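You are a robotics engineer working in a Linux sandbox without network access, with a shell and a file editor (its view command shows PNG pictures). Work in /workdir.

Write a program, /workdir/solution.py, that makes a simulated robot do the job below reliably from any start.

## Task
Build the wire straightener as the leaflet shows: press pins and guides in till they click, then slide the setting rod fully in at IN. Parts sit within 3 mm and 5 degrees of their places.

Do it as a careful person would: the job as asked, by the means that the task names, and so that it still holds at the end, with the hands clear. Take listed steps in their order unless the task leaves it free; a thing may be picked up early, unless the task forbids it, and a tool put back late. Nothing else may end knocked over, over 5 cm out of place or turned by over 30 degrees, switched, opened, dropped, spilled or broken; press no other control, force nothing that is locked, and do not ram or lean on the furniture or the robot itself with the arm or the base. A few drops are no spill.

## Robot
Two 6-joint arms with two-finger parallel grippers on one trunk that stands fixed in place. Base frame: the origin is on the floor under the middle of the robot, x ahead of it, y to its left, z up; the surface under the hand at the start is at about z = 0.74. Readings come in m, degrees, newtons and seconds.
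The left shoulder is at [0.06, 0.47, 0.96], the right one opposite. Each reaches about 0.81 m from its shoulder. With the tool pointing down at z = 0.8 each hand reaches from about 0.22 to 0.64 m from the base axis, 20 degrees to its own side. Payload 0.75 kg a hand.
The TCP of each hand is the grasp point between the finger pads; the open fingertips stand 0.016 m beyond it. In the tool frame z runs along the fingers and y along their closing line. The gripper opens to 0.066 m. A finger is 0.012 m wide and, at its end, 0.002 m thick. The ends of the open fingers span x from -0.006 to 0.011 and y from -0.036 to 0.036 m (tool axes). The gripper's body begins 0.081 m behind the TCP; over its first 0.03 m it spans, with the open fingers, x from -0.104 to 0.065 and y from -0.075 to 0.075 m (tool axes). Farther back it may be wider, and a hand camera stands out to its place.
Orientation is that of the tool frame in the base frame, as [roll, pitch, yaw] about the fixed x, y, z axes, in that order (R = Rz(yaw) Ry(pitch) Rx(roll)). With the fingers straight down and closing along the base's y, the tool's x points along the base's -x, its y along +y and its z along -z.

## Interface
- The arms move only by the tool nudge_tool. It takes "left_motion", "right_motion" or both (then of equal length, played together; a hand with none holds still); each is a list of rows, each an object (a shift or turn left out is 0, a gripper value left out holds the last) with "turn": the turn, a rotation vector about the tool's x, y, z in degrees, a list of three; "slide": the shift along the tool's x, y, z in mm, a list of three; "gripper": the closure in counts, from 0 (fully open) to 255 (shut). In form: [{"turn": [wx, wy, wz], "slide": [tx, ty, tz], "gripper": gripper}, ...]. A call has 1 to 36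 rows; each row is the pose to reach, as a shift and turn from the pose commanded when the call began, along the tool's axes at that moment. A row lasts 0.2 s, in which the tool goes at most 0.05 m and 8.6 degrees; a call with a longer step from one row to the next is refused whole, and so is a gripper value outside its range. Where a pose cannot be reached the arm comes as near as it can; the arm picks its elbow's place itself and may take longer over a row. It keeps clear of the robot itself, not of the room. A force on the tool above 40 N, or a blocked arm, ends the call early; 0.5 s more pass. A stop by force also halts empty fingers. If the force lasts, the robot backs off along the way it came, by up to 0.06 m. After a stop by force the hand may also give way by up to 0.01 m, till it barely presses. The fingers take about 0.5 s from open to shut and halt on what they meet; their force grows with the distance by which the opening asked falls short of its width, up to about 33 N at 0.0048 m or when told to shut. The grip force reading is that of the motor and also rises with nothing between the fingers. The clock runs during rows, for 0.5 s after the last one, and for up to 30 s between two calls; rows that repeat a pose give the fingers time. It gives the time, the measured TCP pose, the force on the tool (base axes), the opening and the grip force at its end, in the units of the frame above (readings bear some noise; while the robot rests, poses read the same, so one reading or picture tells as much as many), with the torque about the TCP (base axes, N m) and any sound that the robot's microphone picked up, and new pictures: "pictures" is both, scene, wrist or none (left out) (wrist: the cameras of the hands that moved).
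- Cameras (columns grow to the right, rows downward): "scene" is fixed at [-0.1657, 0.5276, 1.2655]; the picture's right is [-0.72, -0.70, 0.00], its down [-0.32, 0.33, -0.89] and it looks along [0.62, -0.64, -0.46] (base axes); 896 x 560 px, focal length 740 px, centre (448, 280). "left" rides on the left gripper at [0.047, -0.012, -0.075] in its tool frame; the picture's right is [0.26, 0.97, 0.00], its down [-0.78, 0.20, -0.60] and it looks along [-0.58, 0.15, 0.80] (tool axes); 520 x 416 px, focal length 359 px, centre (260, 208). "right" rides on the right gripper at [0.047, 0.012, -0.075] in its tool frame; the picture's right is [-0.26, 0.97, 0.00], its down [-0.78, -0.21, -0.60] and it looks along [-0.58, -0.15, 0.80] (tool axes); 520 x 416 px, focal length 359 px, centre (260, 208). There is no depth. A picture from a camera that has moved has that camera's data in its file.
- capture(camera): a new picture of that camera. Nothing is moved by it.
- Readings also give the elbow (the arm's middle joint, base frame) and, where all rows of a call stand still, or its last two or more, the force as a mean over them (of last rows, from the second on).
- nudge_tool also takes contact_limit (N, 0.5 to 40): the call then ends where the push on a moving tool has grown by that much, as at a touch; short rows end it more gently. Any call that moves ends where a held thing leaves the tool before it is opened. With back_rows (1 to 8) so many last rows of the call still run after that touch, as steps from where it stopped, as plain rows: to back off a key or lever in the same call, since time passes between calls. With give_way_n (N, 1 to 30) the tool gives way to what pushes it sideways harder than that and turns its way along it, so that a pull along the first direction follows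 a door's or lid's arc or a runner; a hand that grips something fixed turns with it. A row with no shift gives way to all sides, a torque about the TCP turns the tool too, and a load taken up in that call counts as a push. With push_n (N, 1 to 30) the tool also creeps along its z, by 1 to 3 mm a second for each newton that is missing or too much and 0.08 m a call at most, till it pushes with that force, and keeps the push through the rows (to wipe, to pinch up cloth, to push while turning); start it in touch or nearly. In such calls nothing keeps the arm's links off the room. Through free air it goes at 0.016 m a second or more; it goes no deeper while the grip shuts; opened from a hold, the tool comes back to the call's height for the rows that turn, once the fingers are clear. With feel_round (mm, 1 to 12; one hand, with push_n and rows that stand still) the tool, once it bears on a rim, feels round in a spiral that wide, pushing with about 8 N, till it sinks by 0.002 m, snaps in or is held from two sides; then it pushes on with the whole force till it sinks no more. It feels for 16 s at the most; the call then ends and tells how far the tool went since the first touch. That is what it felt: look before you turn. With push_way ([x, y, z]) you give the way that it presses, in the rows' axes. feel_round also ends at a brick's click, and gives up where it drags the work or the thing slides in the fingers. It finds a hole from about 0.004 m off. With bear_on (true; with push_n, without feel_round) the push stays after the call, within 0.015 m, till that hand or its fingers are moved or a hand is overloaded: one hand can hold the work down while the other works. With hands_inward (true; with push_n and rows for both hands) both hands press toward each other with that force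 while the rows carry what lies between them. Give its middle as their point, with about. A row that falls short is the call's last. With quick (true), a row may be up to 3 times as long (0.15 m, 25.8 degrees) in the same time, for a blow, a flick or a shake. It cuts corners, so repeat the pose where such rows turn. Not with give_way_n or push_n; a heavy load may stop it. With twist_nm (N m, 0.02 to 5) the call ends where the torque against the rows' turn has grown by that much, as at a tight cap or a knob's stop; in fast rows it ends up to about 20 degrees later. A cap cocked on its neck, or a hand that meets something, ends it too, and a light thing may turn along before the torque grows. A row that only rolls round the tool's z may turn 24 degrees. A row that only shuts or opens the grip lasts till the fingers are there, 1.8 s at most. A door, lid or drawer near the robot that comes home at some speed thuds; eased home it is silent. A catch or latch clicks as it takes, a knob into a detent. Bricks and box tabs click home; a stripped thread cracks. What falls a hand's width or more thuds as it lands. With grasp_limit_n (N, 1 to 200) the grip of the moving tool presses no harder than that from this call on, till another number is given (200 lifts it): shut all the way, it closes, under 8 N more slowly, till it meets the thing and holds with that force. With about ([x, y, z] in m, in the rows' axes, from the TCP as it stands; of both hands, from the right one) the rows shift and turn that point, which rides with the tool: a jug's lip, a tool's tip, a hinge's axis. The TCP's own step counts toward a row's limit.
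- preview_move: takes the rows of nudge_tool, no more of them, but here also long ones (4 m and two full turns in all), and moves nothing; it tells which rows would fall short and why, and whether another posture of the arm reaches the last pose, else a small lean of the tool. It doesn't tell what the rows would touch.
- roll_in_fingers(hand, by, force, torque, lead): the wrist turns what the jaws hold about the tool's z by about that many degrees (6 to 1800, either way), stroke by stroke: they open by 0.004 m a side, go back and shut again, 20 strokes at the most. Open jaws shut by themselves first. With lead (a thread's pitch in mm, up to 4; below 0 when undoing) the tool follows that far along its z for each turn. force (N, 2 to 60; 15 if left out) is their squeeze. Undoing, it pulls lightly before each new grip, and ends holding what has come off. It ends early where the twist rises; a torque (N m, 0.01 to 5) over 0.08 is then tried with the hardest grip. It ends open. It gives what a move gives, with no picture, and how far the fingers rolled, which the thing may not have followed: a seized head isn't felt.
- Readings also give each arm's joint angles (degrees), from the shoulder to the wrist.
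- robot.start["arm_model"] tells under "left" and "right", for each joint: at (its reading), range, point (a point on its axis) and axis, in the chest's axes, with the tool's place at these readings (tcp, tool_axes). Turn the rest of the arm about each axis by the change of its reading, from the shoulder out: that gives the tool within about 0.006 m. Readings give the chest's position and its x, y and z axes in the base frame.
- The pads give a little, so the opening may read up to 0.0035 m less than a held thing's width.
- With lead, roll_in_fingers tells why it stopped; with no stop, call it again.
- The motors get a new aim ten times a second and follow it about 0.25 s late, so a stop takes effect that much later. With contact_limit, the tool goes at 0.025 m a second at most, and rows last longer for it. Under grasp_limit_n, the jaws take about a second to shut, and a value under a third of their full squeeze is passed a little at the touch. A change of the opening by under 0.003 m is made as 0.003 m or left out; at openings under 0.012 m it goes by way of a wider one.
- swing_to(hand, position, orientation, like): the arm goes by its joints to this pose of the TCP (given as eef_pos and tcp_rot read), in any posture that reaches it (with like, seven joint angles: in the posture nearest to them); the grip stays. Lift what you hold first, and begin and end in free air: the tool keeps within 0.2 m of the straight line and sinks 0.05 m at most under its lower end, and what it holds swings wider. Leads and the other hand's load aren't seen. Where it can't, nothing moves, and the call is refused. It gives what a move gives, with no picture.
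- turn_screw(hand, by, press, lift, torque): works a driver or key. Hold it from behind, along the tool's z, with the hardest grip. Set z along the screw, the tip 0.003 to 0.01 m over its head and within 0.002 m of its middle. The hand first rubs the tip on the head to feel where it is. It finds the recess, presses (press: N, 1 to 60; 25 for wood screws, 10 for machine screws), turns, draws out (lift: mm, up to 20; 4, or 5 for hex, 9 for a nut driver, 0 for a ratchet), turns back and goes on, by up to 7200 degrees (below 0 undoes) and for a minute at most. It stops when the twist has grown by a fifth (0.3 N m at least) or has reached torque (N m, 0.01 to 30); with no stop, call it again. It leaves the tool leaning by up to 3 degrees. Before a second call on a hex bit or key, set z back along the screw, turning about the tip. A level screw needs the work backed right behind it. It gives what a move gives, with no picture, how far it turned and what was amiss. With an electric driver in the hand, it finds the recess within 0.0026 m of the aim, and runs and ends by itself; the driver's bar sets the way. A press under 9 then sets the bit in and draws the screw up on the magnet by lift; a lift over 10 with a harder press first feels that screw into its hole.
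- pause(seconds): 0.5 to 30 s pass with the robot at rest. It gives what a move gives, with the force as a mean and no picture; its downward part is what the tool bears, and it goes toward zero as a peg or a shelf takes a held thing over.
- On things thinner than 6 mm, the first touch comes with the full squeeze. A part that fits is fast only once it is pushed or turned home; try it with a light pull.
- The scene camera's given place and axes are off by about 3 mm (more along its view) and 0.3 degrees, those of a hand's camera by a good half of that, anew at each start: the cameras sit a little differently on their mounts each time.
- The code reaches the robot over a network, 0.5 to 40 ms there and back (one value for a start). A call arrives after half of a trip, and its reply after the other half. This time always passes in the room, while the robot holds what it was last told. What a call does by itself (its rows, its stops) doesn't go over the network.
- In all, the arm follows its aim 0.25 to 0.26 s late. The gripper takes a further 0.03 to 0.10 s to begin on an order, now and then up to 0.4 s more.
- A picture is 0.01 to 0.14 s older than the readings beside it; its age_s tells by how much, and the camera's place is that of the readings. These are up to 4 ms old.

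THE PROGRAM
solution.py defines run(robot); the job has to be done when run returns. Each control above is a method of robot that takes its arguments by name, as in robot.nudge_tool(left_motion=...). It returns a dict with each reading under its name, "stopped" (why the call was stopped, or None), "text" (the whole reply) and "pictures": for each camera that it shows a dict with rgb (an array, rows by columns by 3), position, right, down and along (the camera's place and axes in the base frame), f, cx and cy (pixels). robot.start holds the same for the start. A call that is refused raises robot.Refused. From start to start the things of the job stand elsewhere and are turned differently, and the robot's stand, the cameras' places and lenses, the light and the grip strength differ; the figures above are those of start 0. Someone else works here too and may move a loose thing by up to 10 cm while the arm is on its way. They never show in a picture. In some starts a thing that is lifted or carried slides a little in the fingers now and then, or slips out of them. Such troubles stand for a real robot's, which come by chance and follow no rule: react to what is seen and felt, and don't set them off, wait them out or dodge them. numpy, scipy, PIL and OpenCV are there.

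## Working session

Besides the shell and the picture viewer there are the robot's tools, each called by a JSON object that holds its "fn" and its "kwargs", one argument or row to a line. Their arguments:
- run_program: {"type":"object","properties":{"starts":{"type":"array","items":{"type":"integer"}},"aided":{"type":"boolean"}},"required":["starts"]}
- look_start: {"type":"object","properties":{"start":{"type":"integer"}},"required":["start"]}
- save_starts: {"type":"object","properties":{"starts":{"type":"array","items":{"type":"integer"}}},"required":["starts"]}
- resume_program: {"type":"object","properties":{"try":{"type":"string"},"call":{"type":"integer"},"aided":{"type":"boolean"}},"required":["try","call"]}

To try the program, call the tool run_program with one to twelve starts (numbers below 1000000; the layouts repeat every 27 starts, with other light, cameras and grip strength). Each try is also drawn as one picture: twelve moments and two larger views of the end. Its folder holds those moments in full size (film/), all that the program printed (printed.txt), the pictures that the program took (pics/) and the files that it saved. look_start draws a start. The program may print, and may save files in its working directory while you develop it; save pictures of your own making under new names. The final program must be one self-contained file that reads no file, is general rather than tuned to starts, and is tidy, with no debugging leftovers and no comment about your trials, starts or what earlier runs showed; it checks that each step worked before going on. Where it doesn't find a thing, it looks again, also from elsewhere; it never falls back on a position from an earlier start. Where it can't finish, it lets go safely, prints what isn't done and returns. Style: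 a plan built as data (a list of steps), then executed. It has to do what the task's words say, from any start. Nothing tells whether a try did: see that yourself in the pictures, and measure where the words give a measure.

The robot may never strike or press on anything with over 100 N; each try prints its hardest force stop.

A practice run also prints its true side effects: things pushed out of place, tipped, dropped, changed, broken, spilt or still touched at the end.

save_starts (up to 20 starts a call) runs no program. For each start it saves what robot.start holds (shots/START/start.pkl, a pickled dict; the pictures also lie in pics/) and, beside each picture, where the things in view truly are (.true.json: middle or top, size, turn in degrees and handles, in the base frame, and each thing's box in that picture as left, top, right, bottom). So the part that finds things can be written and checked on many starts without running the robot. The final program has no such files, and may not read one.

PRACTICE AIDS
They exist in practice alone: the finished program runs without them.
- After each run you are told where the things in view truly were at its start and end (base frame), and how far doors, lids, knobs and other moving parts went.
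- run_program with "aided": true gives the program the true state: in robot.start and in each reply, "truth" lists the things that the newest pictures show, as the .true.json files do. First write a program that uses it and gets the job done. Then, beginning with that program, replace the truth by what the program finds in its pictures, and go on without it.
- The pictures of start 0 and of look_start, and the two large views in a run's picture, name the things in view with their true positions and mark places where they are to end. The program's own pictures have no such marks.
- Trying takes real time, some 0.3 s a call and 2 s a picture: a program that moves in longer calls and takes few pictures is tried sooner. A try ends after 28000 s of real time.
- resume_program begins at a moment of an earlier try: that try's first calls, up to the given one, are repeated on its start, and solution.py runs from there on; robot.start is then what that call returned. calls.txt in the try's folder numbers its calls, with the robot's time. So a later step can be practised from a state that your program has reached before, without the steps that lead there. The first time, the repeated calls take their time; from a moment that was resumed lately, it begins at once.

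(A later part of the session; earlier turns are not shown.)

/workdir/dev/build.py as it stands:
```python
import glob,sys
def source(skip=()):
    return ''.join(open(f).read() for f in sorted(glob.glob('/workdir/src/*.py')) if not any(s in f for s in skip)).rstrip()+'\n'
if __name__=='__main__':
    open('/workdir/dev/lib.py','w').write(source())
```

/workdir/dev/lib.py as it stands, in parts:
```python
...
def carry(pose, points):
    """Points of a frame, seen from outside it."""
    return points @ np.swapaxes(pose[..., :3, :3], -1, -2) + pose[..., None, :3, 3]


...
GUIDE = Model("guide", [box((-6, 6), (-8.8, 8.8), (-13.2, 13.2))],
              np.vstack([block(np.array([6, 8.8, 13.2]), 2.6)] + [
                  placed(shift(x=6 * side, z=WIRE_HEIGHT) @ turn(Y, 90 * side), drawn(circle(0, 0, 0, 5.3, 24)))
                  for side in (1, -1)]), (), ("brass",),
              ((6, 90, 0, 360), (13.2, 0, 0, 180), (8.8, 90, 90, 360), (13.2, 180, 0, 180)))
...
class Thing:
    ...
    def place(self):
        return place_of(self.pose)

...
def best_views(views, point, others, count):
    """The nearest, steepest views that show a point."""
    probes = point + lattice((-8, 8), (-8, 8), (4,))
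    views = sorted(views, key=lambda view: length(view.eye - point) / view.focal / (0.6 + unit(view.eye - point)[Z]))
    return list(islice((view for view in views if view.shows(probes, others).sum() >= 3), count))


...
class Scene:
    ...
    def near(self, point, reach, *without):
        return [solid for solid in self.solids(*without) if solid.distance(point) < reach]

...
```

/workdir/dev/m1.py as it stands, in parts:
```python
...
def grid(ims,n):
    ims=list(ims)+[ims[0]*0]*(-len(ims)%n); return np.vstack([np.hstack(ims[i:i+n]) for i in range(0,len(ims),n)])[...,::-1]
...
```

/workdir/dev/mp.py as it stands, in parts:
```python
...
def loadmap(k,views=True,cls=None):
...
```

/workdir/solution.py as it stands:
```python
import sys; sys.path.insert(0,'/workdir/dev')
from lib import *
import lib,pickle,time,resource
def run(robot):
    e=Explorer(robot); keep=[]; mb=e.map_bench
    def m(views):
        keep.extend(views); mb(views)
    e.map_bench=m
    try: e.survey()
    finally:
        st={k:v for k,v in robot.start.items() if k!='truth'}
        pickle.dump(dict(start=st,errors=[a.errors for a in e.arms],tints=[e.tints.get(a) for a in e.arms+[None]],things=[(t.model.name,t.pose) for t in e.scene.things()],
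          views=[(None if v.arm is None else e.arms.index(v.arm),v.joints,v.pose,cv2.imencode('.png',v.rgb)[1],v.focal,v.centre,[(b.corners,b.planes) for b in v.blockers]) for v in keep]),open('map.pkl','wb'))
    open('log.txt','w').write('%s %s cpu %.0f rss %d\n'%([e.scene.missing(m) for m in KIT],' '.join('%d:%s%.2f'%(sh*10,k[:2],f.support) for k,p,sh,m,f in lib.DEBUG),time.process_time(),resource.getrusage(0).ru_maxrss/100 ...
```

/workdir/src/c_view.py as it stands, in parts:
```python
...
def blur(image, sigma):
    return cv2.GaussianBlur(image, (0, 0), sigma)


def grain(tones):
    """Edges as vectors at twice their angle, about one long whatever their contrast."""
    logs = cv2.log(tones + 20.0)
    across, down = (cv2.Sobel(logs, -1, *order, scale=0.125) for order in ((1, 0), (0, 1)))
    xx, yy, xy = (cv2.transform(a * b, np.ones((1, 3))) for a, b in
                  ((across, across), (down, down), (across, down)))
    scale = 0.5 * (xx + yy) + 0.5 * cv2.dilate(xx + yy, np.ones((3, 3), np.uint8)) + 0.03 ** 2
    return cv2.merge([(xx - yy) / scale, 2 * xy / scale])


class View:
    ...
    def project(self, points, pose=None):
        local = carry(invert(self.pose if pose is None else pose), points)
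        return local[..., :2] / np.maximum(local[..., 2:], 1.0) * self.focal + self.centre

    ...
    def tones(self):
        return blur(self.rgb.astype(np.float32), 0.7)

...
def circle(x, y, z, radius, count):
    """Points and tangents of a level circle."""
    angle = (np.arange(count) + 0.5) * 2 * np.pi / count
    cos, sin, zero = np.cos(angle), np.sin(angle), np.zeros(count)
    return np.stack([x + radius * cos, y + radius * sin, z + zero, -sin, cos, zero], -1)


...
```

```bash
cd /workdir; cat dev/x0.py dev/f5.py dev/m1.py dev/f1.py dev/ds.py; ls runs; ls start0/pics
```

```text
from m1 import *
import ds
PAD=np.array([3.,0,10])
class X:
    def __init__(s,robot):
        key=robot.start['left_eef_pos']
        s.n=[k for k in STARTS if np.allclose(pickle.load(open(f'/workdir/shots/{k}/start.pkl','rb'))['left_eef_pos'],key,atol=6e-4)][0]
        r0,s.c,s.views,s.truth=load(s.n); s.rig=Rig(robot); s.log=open('log.txt','w'); s.k=0
        for a,b in zip(s.rig.arms,r0.arms): a.errors=b.errors
        P=tpose([o for o in s.truth if 'bed' in o['name']][0]); s.bed=fit(BED,P,s.views,[4,4,.01,.01,.01,1],draws=300).pose; s.off=place_of(s.bed)-place_of(P)
        s.obst=[box((0,1200),(-1200,1200),(600,CRUISE))]; s.L,s.R=s.rig.arms; s.pics=[]; s.R_=[]
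        for v in s.views: v.forget()
    def p(s,*a): print(*a,file=s.log,flush=True)
    def start(s):
        for a in s.rig.arms: s.rig.swing(a,PARKED)
    def find(s,model,pose):
        f=fit(model,moved(pose,s.off),s.views,[1.5,1.5,.01,.01,.01,3],draws=200); s.p('found',model.name,place_of(f.pose),f.support); return f.pose
    def go(s,a,T,**k):
        q=a.joints_for(T); assert a.leeway(q)>0,q
        s.rig.follow(a,route(a,q,s.obst,a.opening),**k)
    def line(s,a,T,pace=.25,**k):
        A=a.tool(); d=untwist(invert(A)@T); P=A@twist(np.linspace(0,1,5)[1:,None]*d)
        return s.rig.follow(a,a.joints_for(P),pace=pace,**k)
    def tool_at(s,a,p,tilt,az=None):
        az=heading(p-a.shoulder) if az is None else az
        return shift(*p)@turn(Z,az)@turn(Y,180-tilt)@shift(*-PAD)
    def settle(s,a,T,pt,tol=.5,n=8):
        for i in range(n):
            e=carry(T,pt[None])[0]-carry(a.tool(),pt[None])[0]; s.p('  settle',e)
            if length(e[:2])<tol and abs(e[2])<1: break
            dq=a.joints_for(T)-a.joints; now=a.joints-a.command-REST
            edge=-DRAG*np.sign(dq); same=now*edge>0
            step=np.where(same,dq,dq+now-.7*edge); step[abs(dq)<[.03,.04,.1,.1,.1,.5]]=0
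            s.rig.play(a,(a.command+step)[None])
    def aim(s,a,T,pt,tol=.45,n=9):
        for i in range(n):
            now=a.tool(); J=a.jacobian(a.joints); r=carry(now,pt[None])[0]-place_of(now); V=J[:3]+np.cross(np.radians(J[3:].T),r).T
            e=carry(T,pt[None])[0]-carry(now,pt[None])[0]; L=(V-np.outer(V[:,1],V[2]/V[2,1]))[:2]; el=(e-V[:,1]*e[2]/V[2,1])[:2]
            ang=length(untwist(T@invert(now))[3:]); s.p('  settle',el,'%.1f ang %.1f'%(e[2],ang))
            if length(el)<tol and -5<e[2]<-1.2: break
            if length(el)>2.5 or ang>1.5 or not -5<e[2]<-1.2:
                q=a.joints_for(T); q[1]-=-3/V[2,1]; dq=q-a.joints
            else:
                pair=min(((3,4),(0,4),(2,3),(0,2)),key=lambda p:length(np.linalg.solve(L[:,p],el)*np.array([3,0,3,1,1])[list(p)])+.2*(p!=(3,4)))
                dq=np.zeros(6); dq[list(pair)]=np.linalg.solve(L[:,pair],el)
            off=a.joints-a.command-REST; edge=-DRAG*np.sign(dq)
            step=np.where(off*edge>0,dq,dq+off-.7*edge); step[abs(dq)*np.maximum(length(V.T),1)<.25]=0
            s.rig.play(a,(a.command+step)[None])
        return -1/V[2,1]
    def grip(s,a,w):
        r=s.rig.hold(a,1,opening=w); r=s.rig.hold(a,1); s.p('grip',w,a.opening,r[a.hand+'_finger_force']); return r
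    def shot(s,a,tag):
        v=s.rig.hand_view(a); s.pics.append((tag,a.hand,a.joints.copy(),a.opening,v.rgb)); return v
    def inhand(s,a,model,H,spread=(1,.6,1,.7,3,.7)):
        v=s.shot(a,'hand'); T=a.tool(); f=fit(model,T@H,[v],spread,axes=T,draws=600); H2=invert(T)@f.pose
        s.p('in hand',model.name,'shift',place_of(H2)-place_of(H),'turn',untwist(H2@invert(H))[3:],'%.2f %d'%(f.support,f.count))
        cv2.imwrite('h%02d.png'%s.k,overlay(v,model,f.pose,110,2)[...,::-1]); s.k+=1; return H2
    def push(s,a,F,pt):
        J=a.jacobian(a.joints); r=(carry(a.tool(),pt[None])[0]-place_of(a.tool()))/1000
        return (J[:3].T@F*180/np.pi/1000+J[3:].T@np.cross(r,F))/STIFFNESS
    def state(s,a,pt,ref,tag):
        r=s.rig.reply; snd=[l for l in r['text'].split('\n') if not any(l.startswith(k) for k in('left','right','time','chest'))]
        s.R_.append((tag,a.hand,a.command.copy(),a.joints.copy(),np.r_[r[a.hand+'_ft_force'],r[a.hand+'_ft_torque']])); s.p(tag,'at',carry(a.tool(),pt[None])[0]-ref,'F',np.array(r[a.hand+'_ft_force']),'dq',a.joints-a.command,'w %.1f'%a.opening,snd or '')
    def save(s): pickle.dump(s.pics,open('pics.pkl','wb')); pickle.dump(s.R_,open('st.pkl','wb'))
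from mp import *
import sys,json

def variant(wl,wc,wg,sig):
    def tones(self):
        r,g,b=cv2.split(cv2.log(blur(self.rgb.astype(np.float32),0.7)+20))
        return cv2.merge([wl*(r+g+b)/3,blur(wc*(r-b),sig),blur(wg*(g-.5*r-.5*b),sig)])
    return tones
old=View.tones.func; oldg=View.grains.func
def newgr(self):
    def grain(logs):
        across, down = (cv2.Sobel(logs, -1, *order, scale=0.125) for order in ((1, 0), (0, 1)))
        xx, yy, xy = (cv2.transform(a * b, np.ones((1, 3))) for a, b in ((across, across), (down, down), (across, down)))
        scale = 0.5 * (xx + yy) + 0.5 * cv2.dilate(xx + yy, np.ones((3, 3), np.uint8)) + FL ** 2
        return cv2.merge([(xx - yy) / scale, 2 * xy / scale])
    half=cv2.pyrDown(self.tones); return [grain(blur(self.tones,.6)),grain(half),grain(cv2.pyrDown(half))]
from functools import cached_property
def setv(t,g):
    View.tones=cached_property(t); View.tones.__set_name__(View,'tones'); View.grains=cached_property(g); View.grains.__set_name__(View,'grains')
cases=[]
for k in (2,6,9,1,8,11,13):
    e,V=loadmap(k); T=[o for f in glob.glob(f'../shots/{k}/pics/*.true.json') for o in json.load(open(f))['things']]
    o=[o for o in T if 'bed' in o['name']][0]; off=(e.scene.bed.place-place_of(tpose(o)))*[1,1,0]
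    for t in e.scene.loose:
        if t.model is ROD: continue
        ts=[np.array(o['centre'])*1000+off for o in T if t.model.name in o['name'].split()]; p=min(ts,key=lambda p:length(p-t.place)) if ts else t.place
        if length(p-t.place)>6: p=t.place
        o=e.scene.near(t.place,70,t); cases.append((t.model.name+('L' if angle_between(t.pose[:3,2],UP)>60 else ''),t.model,moved(t.pose,(p-t.place)*[1,1,0]),best_views(V,t.place,o,4),o))
print([(c[0],place_of(c[2]).round().tolist()) for c in cases if sum(v.arm is not None for v in c[3])<2]); cases=[c for c in cases if c[3]]; rng=np.random.default_rng(1); N=rng.normal(size=(len(cases),6))*[1.2,1.2,0,0,0,3]
for name,t,g,FL in [('old',old,oldg,0)]+[(str(a),variant(*a[:4]),newgr,a[4]) for a in((1,2,2,.6,.02),(1,4,4,.8,.025),(1,6,6,1,.03))]:
    setv(t,g); R=defaultdict(list); lastv=[]
    for (n,m,P,vs,o),dx in zip(cases,N):
        for v in lastv:
            if v not in vs: v.forget()
        lastv=vs; S=shift(*place_of(P)); P0=S@twist(dx)@invert(S)@P
        f=fit(m,P0,vs,LYING,o,draws=120); one=[fit(m,P0,[v],LYING,o,draws=120) for v in (vs*2)[:2]]
        R[n].append([f.support,length((place_of(f.pose)-place_of(P))[:2])]+[length((place_of(h.pose)-place_of(P))[:2]) for h in one])
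    for v in lastv: v.forget()
    print(name,' | '.join('%s %d: s %.2f/%.2f e %.1f/%.1f one %.1f/%.1f'%(n,len(r),np.mean(np.array(r)[:,0]),np.min(np.array(r)[:,0]),np.mean(np.array(r)[:,1]),np.max(np.array(r)[:,1]),np.mean(np.array(r)[:,2:]),np.max(np.array(r)[:,2:])) for n,r in sorted(R.items()) if len(r)>4))
from ds import *
from collections import defaultdict
def tpose(o):
    c=np.array(o['centre'])*1000
    if 'bed' in o['name']: return flat_pose(c[0],c[1],BED_TOP,o['yaw'])
    return flat_pose(*c,0)
def overlay(view,model,pose,r=40,s=4,others=()):
    e=sighted(model,pose,view,others); uv=view.project(carry(pose,e[:,:3])); c=view.project(place_of(pose)[None])[0]
    M=np.array([[s,0,(r-c[0])*s],[0,s,(r-c[1])*s]]); im=cv2.warpAffine(view.rgb,M,(int(2*r*s),)*2,flags=cv2.INTER_CUBIC)
    for p in (uv-c+r)*s: cv2.circle(im,(int(round(p[0])),int(round(p[1]))),1,(0,255,0),-1)
    return im
def grid(ims,n):
    ims=list(ims)+[ims[0]*0]*(-len(ims)%n); return np.vstack([np.hstack(ims[i:i+n]) for i in range(0,len(ims),n)])[...,::-1]
def rectify(v,pose,xs,ys,s,z=0):
    P=carry(pose,lattice(np.arange(*xs,1/s),np.arange(*ys,1/s),[z])); n=len(np.arange(*xs,1/s))
    return sample(v.rgb.astype('f4'),v.project(P)).reshape(n,-1,3),v.shows(P).reshape(n,-1)
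if __name__=='__main__':
  acc=0;W=0
  for s in STARTS:
    rig,c,views,truth=load(s)
    o=[o for o in truth if 'bed' in o['name']][0]; t=time.time()
    f=fit(BED,tpose(o),views,[4,4,.5,.1,.1,1],draws=400); print(s,untwist(invert(tpose(o))@f.pose),'%.2f %d %.2fs'%(f.support,f.count,time.time()-t))
    for v in views:
        if v.arm and unit(v.eye-place_of(f.pose))[2]>.8 and length(v.eye-place_of(f.pose))<290:
            im,m=rectify(v,f.pose,(-96,96),(-42,42),8); acc=acc+im*m[...,None]; W=W+m[...,None]
  im=(acc/W); np.save('../dbg/bedavg.npy',im); cv2.imwrite('../dbg/a.png',im.transpose(1,0,2)[::-1,:,::-1].astype('u1'))
from m1 import *
import lib,sys
def tint(views,mid):
    g=mid+lattice(np.arange(-160,170,12),np.arange(-110,111,12),[0])
    for arm in {v.arm for v in views}:
        vs=[v for v in views if v.arm is arm]; h=np.vstack([sample(v.hues,v.project(g[v.shows(g)])/2) for v in vs]); m=np.median(h,0)
        for _ in range(3): m=np.median(h[(abs(h-m)<[.15,.04]).all(-1)],0)
        for v in vs: v.tint=m
def mapit(c,views):
    T=[time.time()]; sc=Scene(c.tray_poses()); tint(views,sc.middle)
    sc.station=sc.find_furniture(STATION,views,(-190,305,0),50,np.arange(-2,2.1,1)); T.append(time.time())
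    sc.leaflet=sc.find_furniture(LEAFLET,views,(200,0,0),80,np.arange(-9,9.1,1.5)); T.append(time.time())
    sc.bed=sc.find_block(BED,views,BED_TOP); sc.stand=sc.find_block(STAND,views,BENCH); T.append(time.time())
    lib.DEBUG.clear()
    S=Search(sc,views,sc.middle,400); T.append(time.time()); S.run(); T.append(time.time())
    return sc,np.diff(T).round(1)
if __name__=='__main__':
  for s in list(map(int,sys.argv[2:])) or STARTS:
    rig,c,views,truth=load(s); sc,T=mapit(c,views); pickle.dump(([(t.model.name,t.pose) for t in sc.things()]),open(f'../dbg/map_{s}.pkl','wb'))
    P=tpose([o for o in truth if 'bed' in o['name']][0]); off=sc.bed.place-place_of(P)
    print(s,T,'bed',untwist(invert(P)@sc.bed.pose)[[0,1,5]],'st',(sc.station.place-sc.middle)[:2],'lf',(sc.leaflet.place-sc.middle)[:2],'%.0f'%heading(sc.leaflet.pose[:3,0]),'stand',(sc.stand.place-sc.middle)[:2],len(lib.DEBUG),'missing',[sc.missing(m) for m in KIT])
    for t in sc.loose:
        p=t.place if t.model is not ROD else carry(t.pose,np.array([[0,0,-89.]]))[0]
        o=min((o for o in truth if t.model.name in o['name'].split()),key=lambda o:length(np.array(o['centre'])*1000+off-p),default=dict(centre=[0,0,0],tilt=0)); e=p-np.array(o['centre'])*1000-off
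        tl=angle_between(t.pose[:3,2],UP); dt=min(abs(tl-o['tilt']),abs(180-tl-o['tilt']) if t.model in(BUSH,ROLLER) else 999)
        if length(e)<30 and (length(e)>2.2 or dt>4): print('   ',t.model.name,p,e,'%.0f %d'%(tl,o['tilt']))
    print('   ',' '.join('%d:%s%.2f%s'%(sh*10,k[:2],f.support,'' if f.pose is not None and any(np.allclose(f.pose,t.pose) for t in sc.loose) else 'x') for k,p,sh,m,f in lib.DEBUG))
    if sys.argv[1]=='v':
        for k,p,sh,m,f in lib.DEBUG: print('     ',k,p,'%.2f'%sh,m,'%.2f %d %.1f'%(f.support,f.count,f.merit),f.pose is not None and any(np.allclose(f.pose,t.pose) for t in sc.loose))
from lib import *
import pickle,time,glob,os
np.set_printoptions(linewidth=200,suppress=True,precision=2)
class FakeRobot:
    def __init__(s,st): s.start=st
def raw(s):
    st,log,T=pickle.load(open(glob.glob(f'/workdir/runs/008_start{s}/survey.pkl')[0],'rb'))
    rig=Rig(FakeRobot(st)); views=[]
    truth={}
    for t in T:
        for o in (t['things'] if isinstance(t,dict) else t or []): truth[(o['name'],tuple(o['centre']))]=o
    return st,log,rig,list(truth.values())
def mkviews(rig,log,scene):
    views=[]
    for h,q,p,qs in log:
        for a,qq in zip(rig.arms,qs): a.joints=qq
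        views.append(rig.scene_view(scene,{'pictures':{'scene':p}}) if h=='scene' else rig.hand_view(rig.arms[h=='right'],{'pictures':{h:p}}))
    return views
def load(s):
    st,log,rig,truth=raw(s); vals,tr,cov=pickle.load(open(f'/workdir/dbg/cal_{s}.pkl','rb'))
    c=Calibration(rig.arms,given_camera(st['pictures']['scene']),tr); c.values=vals; c.covariance=cov
    for k,a in enumerate(rig.arms): a.errors=vals[18*k:18*k+18]
    return rig,c,mkviews(rig,log,c.scene_pose()),truth
STARTS=[0,1,4,7,8,10,16,20,25]
if __name__=='__main__':
  for s in STARTS:
    st,log,rig,truth=raw(s); t=time.time()
    views=mkviews(rig,log,given_camera(st['pictures']['scene']))
    tr=find_trays([views[0],views[3]]); c=Calibration(rig.arms,views[0].pose,tr)
    ok=[c.add(v) for v in views]; med=c.polish(views)
    res=[]
    for v in views:
        m=c.misfit({v:c.sightings[v]},c.values); res.append('%d:%.2f'%(len(m),np.median(abs(m)) if len(m) else 0))
    print(s,''.join('x' if not o else '.' for o in ok),'%.3f %.1fs'%(med,time.time()-t),len(truth))
    if s in(0,7): print(' '.join(res)); print(c.values[:18],'\n',np.sqrt(np.diag(c.covariance))[:18])
    pickle.dump((c.values,tr,c.covariance),open(f'/workdir/dbg/cal_{s}.pkl','wb'))
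003_start8
004_start6
005_start14
005_start21
005_start6
005_start9
006_start9
007_start21
007_start6
008_start0
008_start1
008_start10
008_start16
008_start20
008_start25
008_start4
008_start7
008_start8
009_start25
010_start10
011_start10
012_start29
012_start30
012_start32
012_start33
012_start36
012_start38
012_start39
012_start40
012_start41
000_left.json
000_left.png
000_right.json
000_right.png
000_scene.json
000_scene.png
```

View /workdir/start0/pics/000_scene.png

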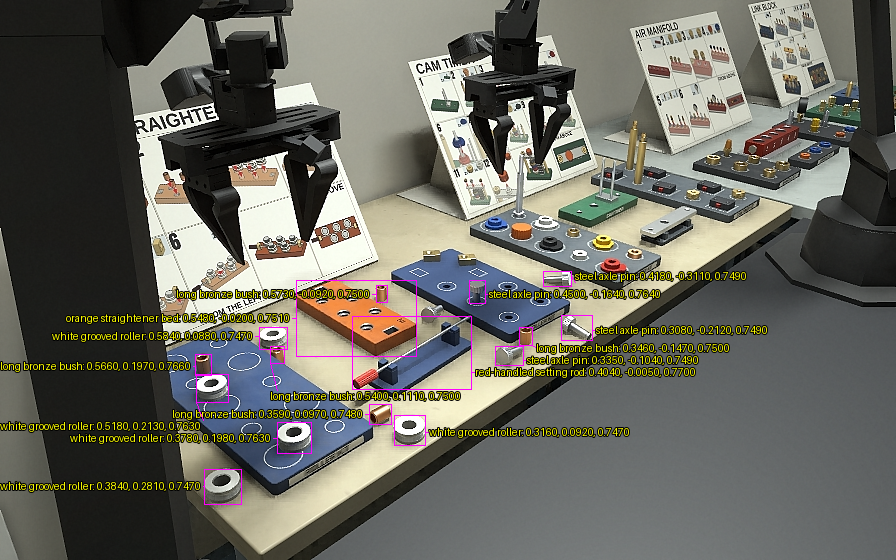

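```bash
cd /workdir; ls runs/011_start10 runs/010_start10 | head -60; cat runs/011_start10/log.txt | cut -c1-220 | head -90
```

```text
runs/010_start10:
calls.txt
film
film.png
h00.png
h01.png
h02.png
h03.png
h04.png
h05.png
h06.png
h07.png
log.txt
pics
pics.pkl
printed.txt
solution.py
st.pkl

runs/011_start10:
calls.txt
film
film.png
log.txt
pics
printed.txt
servo.pkl
solution.py
```

```bash
cd /workdir; cat runs/010_start10/solution.py; grep -v settle runs/010_start10/log.txt | cut -c1-200 | head -90
```

```text
import sys; sys.path.insert(0,'/workdir/dev')
from x0 import *
def best(x,a,p,tilt,azs=None):
    azs=[heading(p-a.shoulder)+d for d in (0,10,-10,20,-20,30,-30,45,-45)] if azs is None else azs
    for az in azs:
        T=x.tool_at(a,p,tilt,az)
        if (a.leeway(a.joints_for(np.array([T,moved(T,[0,0,50])])))>3).all(): return T
    x.p('no pose',p,tilt)
def put(x,a,model,P,h,bottom,entry,hole,width,depth,tilt=38,square=False,off=(0,0)):
    P=x.find(model,P); tgt=carry(x.bed,np.array([[*hole,entry]]))[0]
    T=best(x,a,place_of(P)+h*UP,tilt,[heading(P[:3,0])+k for k in(0,180)] if square else None); x.rig.hold(a,1,opening=width+14)
    x.go(a,moved(T,[0,0,45]),rests=1); x.shot(a,'pre'); x.line(a,T); x.settle(a,T,PAD,1.0)
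    x.grip(a,0); H=invert(a.tool())@P; H[1,3]=0; x.line(a,moved(T,[0,0,60]),rests=1); x.inhand(a,model,H)
    pt=carry(H,np.array([[0,0,bottom]]))[0]
    G=best(x,a,tgt+(h-bottom)*UP,tilt,[heading(x.bed[:3,0])+k for k in(0,180)] if square else None); ax=(G@H)[:3,2]; G=twist(np.r_[0,0,0,np.degrees(np.cross(ax,UP))])@G; G=moved(G,tgt-carry(G,pt[None])[0]+[*off,0])
    x.go(a,moved(G,[0,0,35])); x.line(a,moved(G,[0,0,12]),rests=1); x.inhand(a,model,H)
    x.line(a,moved(G,[0,0,3])); k=x.aim(a,G,pt); x.state(a,pt,tgt,'aimed')
    c=a.command.copy(); c[1]=a.joints[1]-REST[1]+DRAG[1]; z=(carry(a.tool(),pt[None])[0]-tgt)[2]
    for d in (0,2,4):
        x.rig.steer(a,c+np.eye(6)[1]*k*(z+d),pace=.05); x.state(a,pt,tgt,'sh%d'%d)
    x.line(a,moved(a.tool(),[0,0,-depth-(carry(a.tool(),pt[None])[0]-tgt)[2]-1]),pace=.06); x.state(a,pt,tgt,'down'); c=a.command.copy()
    x.rig.steer(a,c+x.push(a,-3*UP,pt),pace=.2); x.state(a,pt,tgt,'push3')
    return pt,tgt
def away(x,a,w):
    x.rig.steer(a,a.joints-REST); x.grip(a,w); x.line(a,moved(a.tool(),[0,0,40]),rests=1); x.shot(a,'after')
def press(x,a,top,tilt,az=None):
    x.grip(a,0); tip=np.array([7.,0,16]); T=best(x,a,top,tilt,az); T=moved(T,top-carry(T,tip[None])[0])
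    x.line(a,moved(T,[0,0,25])); x.line(a,moved(T,[0,0,4])); x.line(a,moved(T,[0,0,-8]),pace=.06); x.state(a,tip,top,'touch'); c=a.joints-REST+DRAG*np.sign(a.joints-a.joints_for(moved(T,[0,0,20])))
    for F in (3,6,10,14,18,22,26,30):
        x.rig.steer(a,c+x.push(a,-F*UP,tip),pace=.2); x.state(a,tip,top,'press%d'%F)
    x.rig.steer(a,a.joints-REST,pace=.3); x.line(a,moved(a.tool(),[0,0,30]),rests=1); x.shot(a,'pressed')
def run(robot):
    x=X(robot); x.start(); a=x.L; hole=HOLES[4]
    try:
        put(x,a,BUSH,shift(574,282,766),5,-10,0,hole,16,4); away(x,a,24)
        put(x,a,ROLLER,shift(473,116,747.5),3.5,-7.5,16,hole,34,16); away(x,a,42)
        x.rig.follow(a,route(a,PARKED,x.obst,66)); a=x.R
        pt,tgt=put(x,a,PIN,shift(517,-140,764),18,-20,16,hole,22,22); away(x,a,30)
        press(x,a,tgt+12*UP,38)
        pt,tgt=put(x,a,GUIDE,flat_pose(530,-205,769.2,-80),8,-13.2,0,(79,0),18,8,square=True); away(x,a,26)
        press(x,a,tgt+19*UP,38)
        x.grip(a,66); x.shot(a,'end')
    finally: x.save()
found bush [578.25 283.66 765.99] 0.7471095178506845
grip 0 14.9 31.1
in hand bush shift [-0.4   0.01  0.01] turn [ 0.2   0.14 -0.16] 0.83 63
in hand bush shift [-0.35 -0.   -0.01] turn [ 0.19  0.05 -0.15] 0.78 63
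aimed at [ 0.64 -0.08  2.72] F [ 0.4 -0.3 -0.9] dq [-0.1   1.56  0.71 -0.54  0.72  0.2 ] w 14.9 
sh0 at [ 0.81 -1.7  -0.54] F [-6.4  6.3  4.1] dq [-0.11  0.65  0.04  0.    0.62 -0.25] w 14.9 
sh2 at [ 1.41 -2.27 -0.51] F [0.8 0.1 2.4] dq [-0.11  0.52  0.11  0.01  0.23 -0.25] w 14.9 
sh4 at [ 1.38 -2.39 -0.51] F [-5.1  5.   4.5] dq [-0.12  0.38  0.06  0.09  0.25 -0.24] w 14.9 
down at [ 1.72 -2.62 -0.5 ] F [-8.7  7.6  6.3] dq [-0.    0.23  0.42  0.    0.47  0.  ] w 14.9 
push3 at [ 2.22 -2.99 -0.46] F [-3.7  3.6  8.7] dq [-0.01 -0.27  0.32  0.18 -0.59 -0.22] w 14.9 
grip 24 23.8 0.2
found roller [476.91 118.1  747.49] 0.8321014553817184
grip 0 33.0 30.7
in hand roller shift [-0.09  0.08  0.68] turn [ 0.01 -0.34 -0.  ] 0.77 83
in hand roller shift [0.08 0.13 0.65] turn [ 0.35 -0.15 -0.28] 0.75 82
aimed at [ 0.58 -0.16  3.31] F [-4.2  2.7 -2.3] dq [-0.1   1.81  0.54 -0.32  0.76  0.37] w 33.0 
sh0 at [ 0.69 -1.56  0.77] F [-6.3  6.6  4.6] dq [-0.09  0.21  0.68  0.11 -0.05 -0.3 ] w 33.0 
sh2 at [ 0.95 -1.9   0.78] F [-12.   10.8   6.2] dq [-0.14  0.19  0.39  0.4   0.11 -0.49] w 33.0 
sh4 at [ 1.18 -2.12  0.8 ] F [-1.8  1.9  6.2] dq [-0.14  0.05  0.38  0.41 -0.01 -0.49] w 33.0 
down at [ 5.98 -5.84 -1.67] F [-3.2  2.5 11.6] dq [-0.03 -0.81  0.28  0.05 -0.29 -0.08] w 33.0 
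push3 at [ 5.31 -5.59 -4.41] F [-6.3  4.8 12.4] dq [ 0.03 -0.99 -0.21 -0.03 -0.72 -0.02] w 33.0 
grip 42 41.9 0.2
found pin [ 520.43 -138.    764.  ] 0.6799029359348917
grip 0 20.5 31.0
in hand pin shift [-0.43  0.2   0.06] turn [ 0.32  0.06 -0.25] 0.68 65
in hand pin shift [-0.35  0.21  0.18] turn [ 0.27  0.16 -0.22] 0.75 65
aimed at [0.81 0.38 4.1 ] F [14.  12.3 -4.5] dq [-0.08  2.46  0.44 -0.01 -0.06 -0.04] w 20.5 
sh0 at [-0.27 -2.18 -2.63] F [-0.6 -0.8  2.6] dq [-0.14  0.32  0.58 -0.13  0.04 -0.17] w 20.5 
sh2 at [-0.03 -2.42 -2.82] F [-9.4 -8.6  4.8] dq [-0.13  0.17  0.58 -0.31  0.02 -0.02] w 20.5 
sh4 at [ 1.34 -3.69 -4.01] F [-8.  -9.   4.8] dq [-0.32  0.17  0.49 -0.15 -0.05 -0.13] w 20.5 
down at [  8.69  -8.08 -16.46] F [-3.  -2.7  6.8] dq [-0.6  -0.18  0.06 -0.36  0.35 -0.02] w 20.5 
push3 at [  9.1   -7.68 -16.47] F [-0.9 -2.6  9.9] dq [-0.68 -0.54 -0.38 -0.02 -0.28 -0.46] w 20.5 
grip 30 30.4 0.1
grip 0 0.0 24.1
touch at [-1.64  0.08 -9.95] F [-3.  -3.1  2.1] dq [ 0.12  0.35  0.66 -0.12  0.26  0.28] w 0.0 
press3 at [ -2.46  -4.53 -18.3 ] F [-2.5 -3.   4.7] dq [-0.37  0.23 -0.02  0.11 -0.04 -0.25] w 0.0 
press6 at [ -2.58 -10.42 -25.53] F [-2.4 -4.9  6.4] dq [-0.71  0.09  0.11 -0.15 -0.34  0.1 ] w 0.0 
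press10 at [ -2.7  -11.29 -26.54] F [ 9.7  6.3 10.9] dq [-0.8  -0.45 -0.27 -0.09 -0.91 -0.17] w 0.0 
press14 at [ -3.66 -11.7  -26.58] F [ 9.3  5.9 13. ] dq [-0.83 -1.06 -0.81  0.08 -1.08 -0.46] w 0.0 
press18 at [ -4.81 -12.57 -26.9 ] F [ 3.6  2.8 19. ] dq [-0.83 -1.82 -0.92 -0.05 -1.6  -0.22] w 0.0 
press22 at [ -6.19 -13.23 -26.85] F [ 2.6 -0.3 19.6] dq [-0.81 -2.43 -1.53 -0.21 -1.46 -0.07] w 0.0 
press26 at [ -6.28 -13.25 -26.96] F [ 6.8  4.5 25.6] dq [-0.86 -3.03 -1.88 -0.1  -2.14 -0.45] w 0.0 
press30 at [ -6.38 -13.37 -26.95] F [17.8 13.  28.7] dq [-0.84 -3.61 -2.34 -0.43 -2.7   0.15] w 0.0 
found guide [ 532.77 -202.76  769.2 ] 0.6878116937150877
grip 0 17.2 31.2
in hand guide shift [-0.14  0.1  -0.34] turn [ 0.51 -2.28 -0.1 ] 0.73 57
in hand guide shift [-0.34  0.2  -0.07] turn [ 0.21 -3.16 -0.07] 0.66 57
aimed at [0.5  0.56 2.36] F [ 1.9  0.8 -2. ] dq [ 0.02  1.62  1.06 -0.19 -0.08 -0.2 ] w 17.2 
sh0 at [-0.47  0.66 -2.79] F [-9.4 -6.2  1.9] dq [ 0.01  0.66  0.66  0.03  0.17 -0.16] w 17.2 
sh2 at [-0.47  0.8  -3.09] F [-5.  -2.8  2.2] dq [-0.01  0.53  0.69  0.32  0.11 -0.52] w 17.2 
sh4 at [-0.15  1.14 -4.29] F [-0.9 -1.6  2.2] dq [-0.02  0.55  0.59  0.55 -0.04 -0.75] w 17.2 
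down at [ 0.29  1.13 -4.87] F [-1.2 -1.3  5.2] dq [-0.04  0.17  0.57 -0.06  0.26  0.21] w 17.2 
push3 at [-0.31  0.74 -7.97] F [-3.6 -1.2  3.4] dq [ 0.06  0.02  0.18  0.15 -0.18  0.36] w 17.2 
grip 26 26.1 0.0
grip 0 0.0 22.9
touch at [ 1.87  2.9  -0.12] F [-9.9 -6.2 10.5] dq [-0.05 -0.22  0.01  0.93  0.49 -1.12] w 0.0 
press3 at [ 1.97  3.   -0.22] F [-3.9 -3.5  8.3] dq [ 0.11 -0.2   0.35 -0.19 -0.26  0.26] w 0.0 
press6 at [ 1.89  2.8  -0.41] F [-1.8 -1.1 11.8] dq [ 0.11 -0.66  0.14 -0.43 -0.93  0.53] w 0.0 
press10 at [ 0.79  2.02 -1.39] F [-2.5 -3.  14.8] dq [ 0.07 -1.14 -0.58 -0.32 -0.79  0.46] w 0.0 ['heard: snap']
press14 at [ 0.79  2.   -1.5 ] F [ 5.3  3.8 18.7] dq [-0.02 -1.7  -0.97  0.16 -1.53 -0.28] w 0.0 
press18 at [ 0.47  1.75 -1.52] F [ 3.5  3.1 20.8] dq [-0.02 -2.29 -1.44  0.02 -2.04  0.05] w 0.0 
press22 at [ 0.27  1.47 -1.54] F [ 3.6  3.1 25.9] dq [-0.07 -2.85 -1.95  0.1  -2.5  -0.34] w 0.0 
press26 at [-0.16  1.09 -1.65] F [10.   7.7 29.4] dq [-0.05 -3.42 -2.47 -0.27 -2.85  0.26] w 0.0 
press30 at [-0.54  0.74 -1.7 ] F [13.7 11.8 32.6] dq [-0.14 -3.97 -3.04  0.11 -3.1  -0.01] w 0.0 
grip 66 65.69999999999999 0.1
```

```bash
cd /workdir; cat runs/011_start10/solution.py; ls -la dbg | head -60
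```

```text
import sys; sys.path.insert(0,'/workdir/dev')
from x0 import *
def run(robot):
    x=X(robot); x.start(); rig=x.rig; out=[]; rng=np.random.default_rng(0)
    def rec(a,*tag): out.append((tag,a.hand,a.command.copy(),a.joints.copy(),np.delete(rig.reply[a.hand+'_joint angles'],2)))
    for a,p,tilt,daz in((x.L,(560,0,900),38,0),(x.R,(520,-80,900),20,25),(x.L,(500,100,900),25,-35)):
        p=np.array(p,float); T0=x.tool_at(a,p,tilt,heading(p-a.shoulder)+daz); x.go(a,moved(T0,[0,0,30]))
        for rep in range(3):
            T=moved(T0,rng.normal(size=3)*3); qs=lambda z:a.joints_for(moved(T,[0,0,z]))
            # A: stepwise closed loop
            x.line(a,moved(T,[0,0,25])); x.line(a,moved(T,[0,0,12])); rec(a,'A',12,qs(12)); z=12
            for k in range(7):
                rig.play(a,(a.command+qs(z-2)-qs(z)+.5*(qs(z)-a.joints))[None]); z-=2; rec(a,'A',z,qs(z))
            # B: recentre and ramp the shoulder
            x.line(a,moved(T,[0,0,25])); x.line(a,moved(T,[0,0,6])); rec(a,'B',-1,qs(6))
            c=a.joints-REST; c[1]=a.command[1]; rig.play(a,c[None]); rec(a,'B',0,qs(6))
            for k in range(3):
                rig.play(a,a.command+np.outer([.5,1],np.eye(6)[1])*.22); rec(a,'B',k+1,qs(6))
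            # C: decaying dither about the goal
            for z in(6,3,0):
                amp=np.array([1.8,1.8,-1.6,-1.6,1.3,1.3,-1.,-1.,.7,.7,-.4,-.4,0])[:,None]*DRAG*[1.3,1,1.3,1.5,1.5,1.5]
                rig.play(a,qs(z)-REST+amp); rec(a,'C',z,qs(z))
            # D: the same descent again and again
            if rep==0:
              for z in(0,0,0,-1.5,-3,-4.5):
                rig.steer(a,qs(25)-REST+DRAG*np.sign(qs(25)-qs(0))+[-.6,0,0,-1.2,0,-1.2],pace=.4); x.line(a,moved(T,[0,0,z]),pace=.15); rec(a,'D',z,qs(z))
        rig.follow(a,route(a,PARKED,x.obst,66))
    pickle.dump(out,open('servo.pkl','wb'))
total 46284
drwxr-xr-x 2 agent agent     4096 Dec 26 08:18 .
drwxr-xr-x 9 agent agent     4096 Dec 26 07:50 ..
-rw-r--r-- 1 agent agent     2729 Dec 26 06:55 C.pkl
-rw-r--r-- 1 agent agent   671414 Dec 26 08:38 a.png
-rw-r--r-- 1 agent agent  2301513 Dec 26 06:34 b.png
-rw-r--r-- 1 agent agent 24772736 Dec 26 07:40 bedavg.npy
-rw-r--r-- 1 agent agent   521003 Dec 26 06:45 cal14.pkl
-rw-r--r-- 1 agent agent   717996 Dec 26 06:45 cal21.pkl
-rw-r--r-- 1 agent agent   732065 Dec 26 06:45 cal6.pkl
-rw-r--r-- 1 agent agent   732065 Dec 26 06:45 cal9.pkl
-rw-r--r-- 1 agent agent    19084 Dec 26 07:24 cal_0.pkl
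-rw-r--r-- 1 agent agent    19084 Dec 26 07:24 cal_1.pkl
-rw-r--r-- 1 agent agent    19084 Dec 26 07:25 cal_10.pkl
-rw-r--r-- 1 agent agent    19084 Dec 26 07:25 cal_16.pkl
-rw-r--r-- 1 agent agent    19084 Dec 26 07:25 cal_20.pkl
-rw-r--r-- 1 agent agent    19084 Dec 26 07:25 cal_25.pkl
-rw-r--r-- 1 agent agent    19084 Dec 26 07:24 cal_4.pkl
-rw-r--r-- 1 agent agent    19084 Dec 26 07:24 cal_7.pkl
-rw-r--r-- 1 agent agent    19084 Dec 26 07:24 cal_8.pkl
-rw-r--r-- 1 agent agent   521037 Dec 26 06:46 calb14.pkl
-rw-r--r-- 1 agent agent   718030 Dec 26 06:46 calb21.pkl
-rw-r--r-- 1 agent agent   732099 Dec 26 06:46 calb6.pkl
-rw-r--r-- 1 agent agent   732099 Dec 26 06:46 calb9.pkl
-rw-r--r-- 1 agent agent     1040 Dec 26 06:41 load.txt
-rw-r--r-- 1 agent agent  3130026 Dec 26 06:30 m0.png
-rw-r--r-- 1 agent agent  3020117 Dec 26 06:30 m1.png
-rw-r--r-- 1 agent agent  3116095 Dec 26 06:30 m2.png
-rw-r--r-- 1 agent agent     4115 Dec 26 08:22 map_0.pkl
-rw-r--r-- 1 agent agent     4115 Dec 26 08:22 map_1.pkl
-rw-r--r-- 1 agent agent     4115 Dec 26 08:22 map_10.pkl
-rw-r--r-- 1 agent agent     4115 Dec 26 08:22 map_16.pkl
-rw-r--r-- 1 agent agent     4115 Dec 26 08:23 map_20.pkl
-rw-r--r-- 1 agent agent     4115 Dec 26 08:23 map_25.pkl
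-rw-r--r-- 1 agent agent     4115 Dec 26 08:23 map_4.pkl
-rw-r--r-- 1 agent agent     4115 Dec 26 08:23 map_7.pkl
-rw-r--r-- 1 agent agent     4115 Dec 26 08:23 map_8.pkl
-rw-r--r-- 1 agent agent  2580238 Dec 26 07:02 p21.png
-rw-r--r-- 1 agent agent  2092057 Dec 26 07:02 p6.png
```

```bash
cd /workdir && python - <<'E'
import re
p='src/c_view.py'; s=open(p).read()
s=s.replace('''    logs = cv2.log(tones + 20.0)
    across, down = (cv2.Sobel(logs, -1, *order, scale=0.125) for order in ((1, 0), (0, 1)))''','''    across, down = (cv2.Sobel(tones, -1, *order, scale=0.125) for order in ((1, 0), (0, 1)))''')
s=s.replace("+ 0.03 ** 2\n    return cv2.merge([(xx - yy)","+ 0.02 ** 2\n    return cv2.merge([(xx - yy)")
s=s.replace('''    def tones(self):
        return blur(self.rgb.astype(np.float32), 0.7)
''','''    def tones(self):
        """Brightness and two colour contrasts, which shade changes little."""
        red, green, blue = cv2.split(cv2.log(blur(self.rgb.astype(np.float32), 0.7) + 20.0))
        return cv2.merge([(red + green + blue) / 3, blur(2 * (red - blue), 0.6), blur(2 * green - red - blue, 0.6)])
''')
open(p,'w').write(s)
E
export OMP_NUM_THREADS=1 OPENBLAS_NUM_THREADS=1; cd dev; python build.py; cat > g1.py <<'E'
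from mp import *
ims=[]
for k in (2,3,5,6,9,11,12,13,14):
    e,V=loadmap(k)
    for t in e.scene.loose:
        if t.model is GUIDE:
            o=e.scene.near(t.place,70,t); vs=best_views(V,t.place,o,2)
            for v in vs[:2]:
                c=v.project(t.place[None])[0]; r=32;s=3.5
                M=np.array([[s,0,(r-c[0])*s],[0,s,(r-c[1])*s]]); im=cv2.warpAffine(v.rgb,M,(int(2*r*s),)*2,flags=cv2.INTER_CUBIC)
                p=(v.project(carry(t.pose,np.array([[0,0,13.2]])))[0]-c+r)*s; cv2.circle(im,(int(p[0]),int(p[1])),3,(255,0,0),-1); cv2.putText(im,str(k),(2,14),0,.5,(255,255,255))
                ims.append(im)
cv2.imwrite('../dbg/a.png',grid(ims,8))
E
python g1.py
```

```text
(no output)
```

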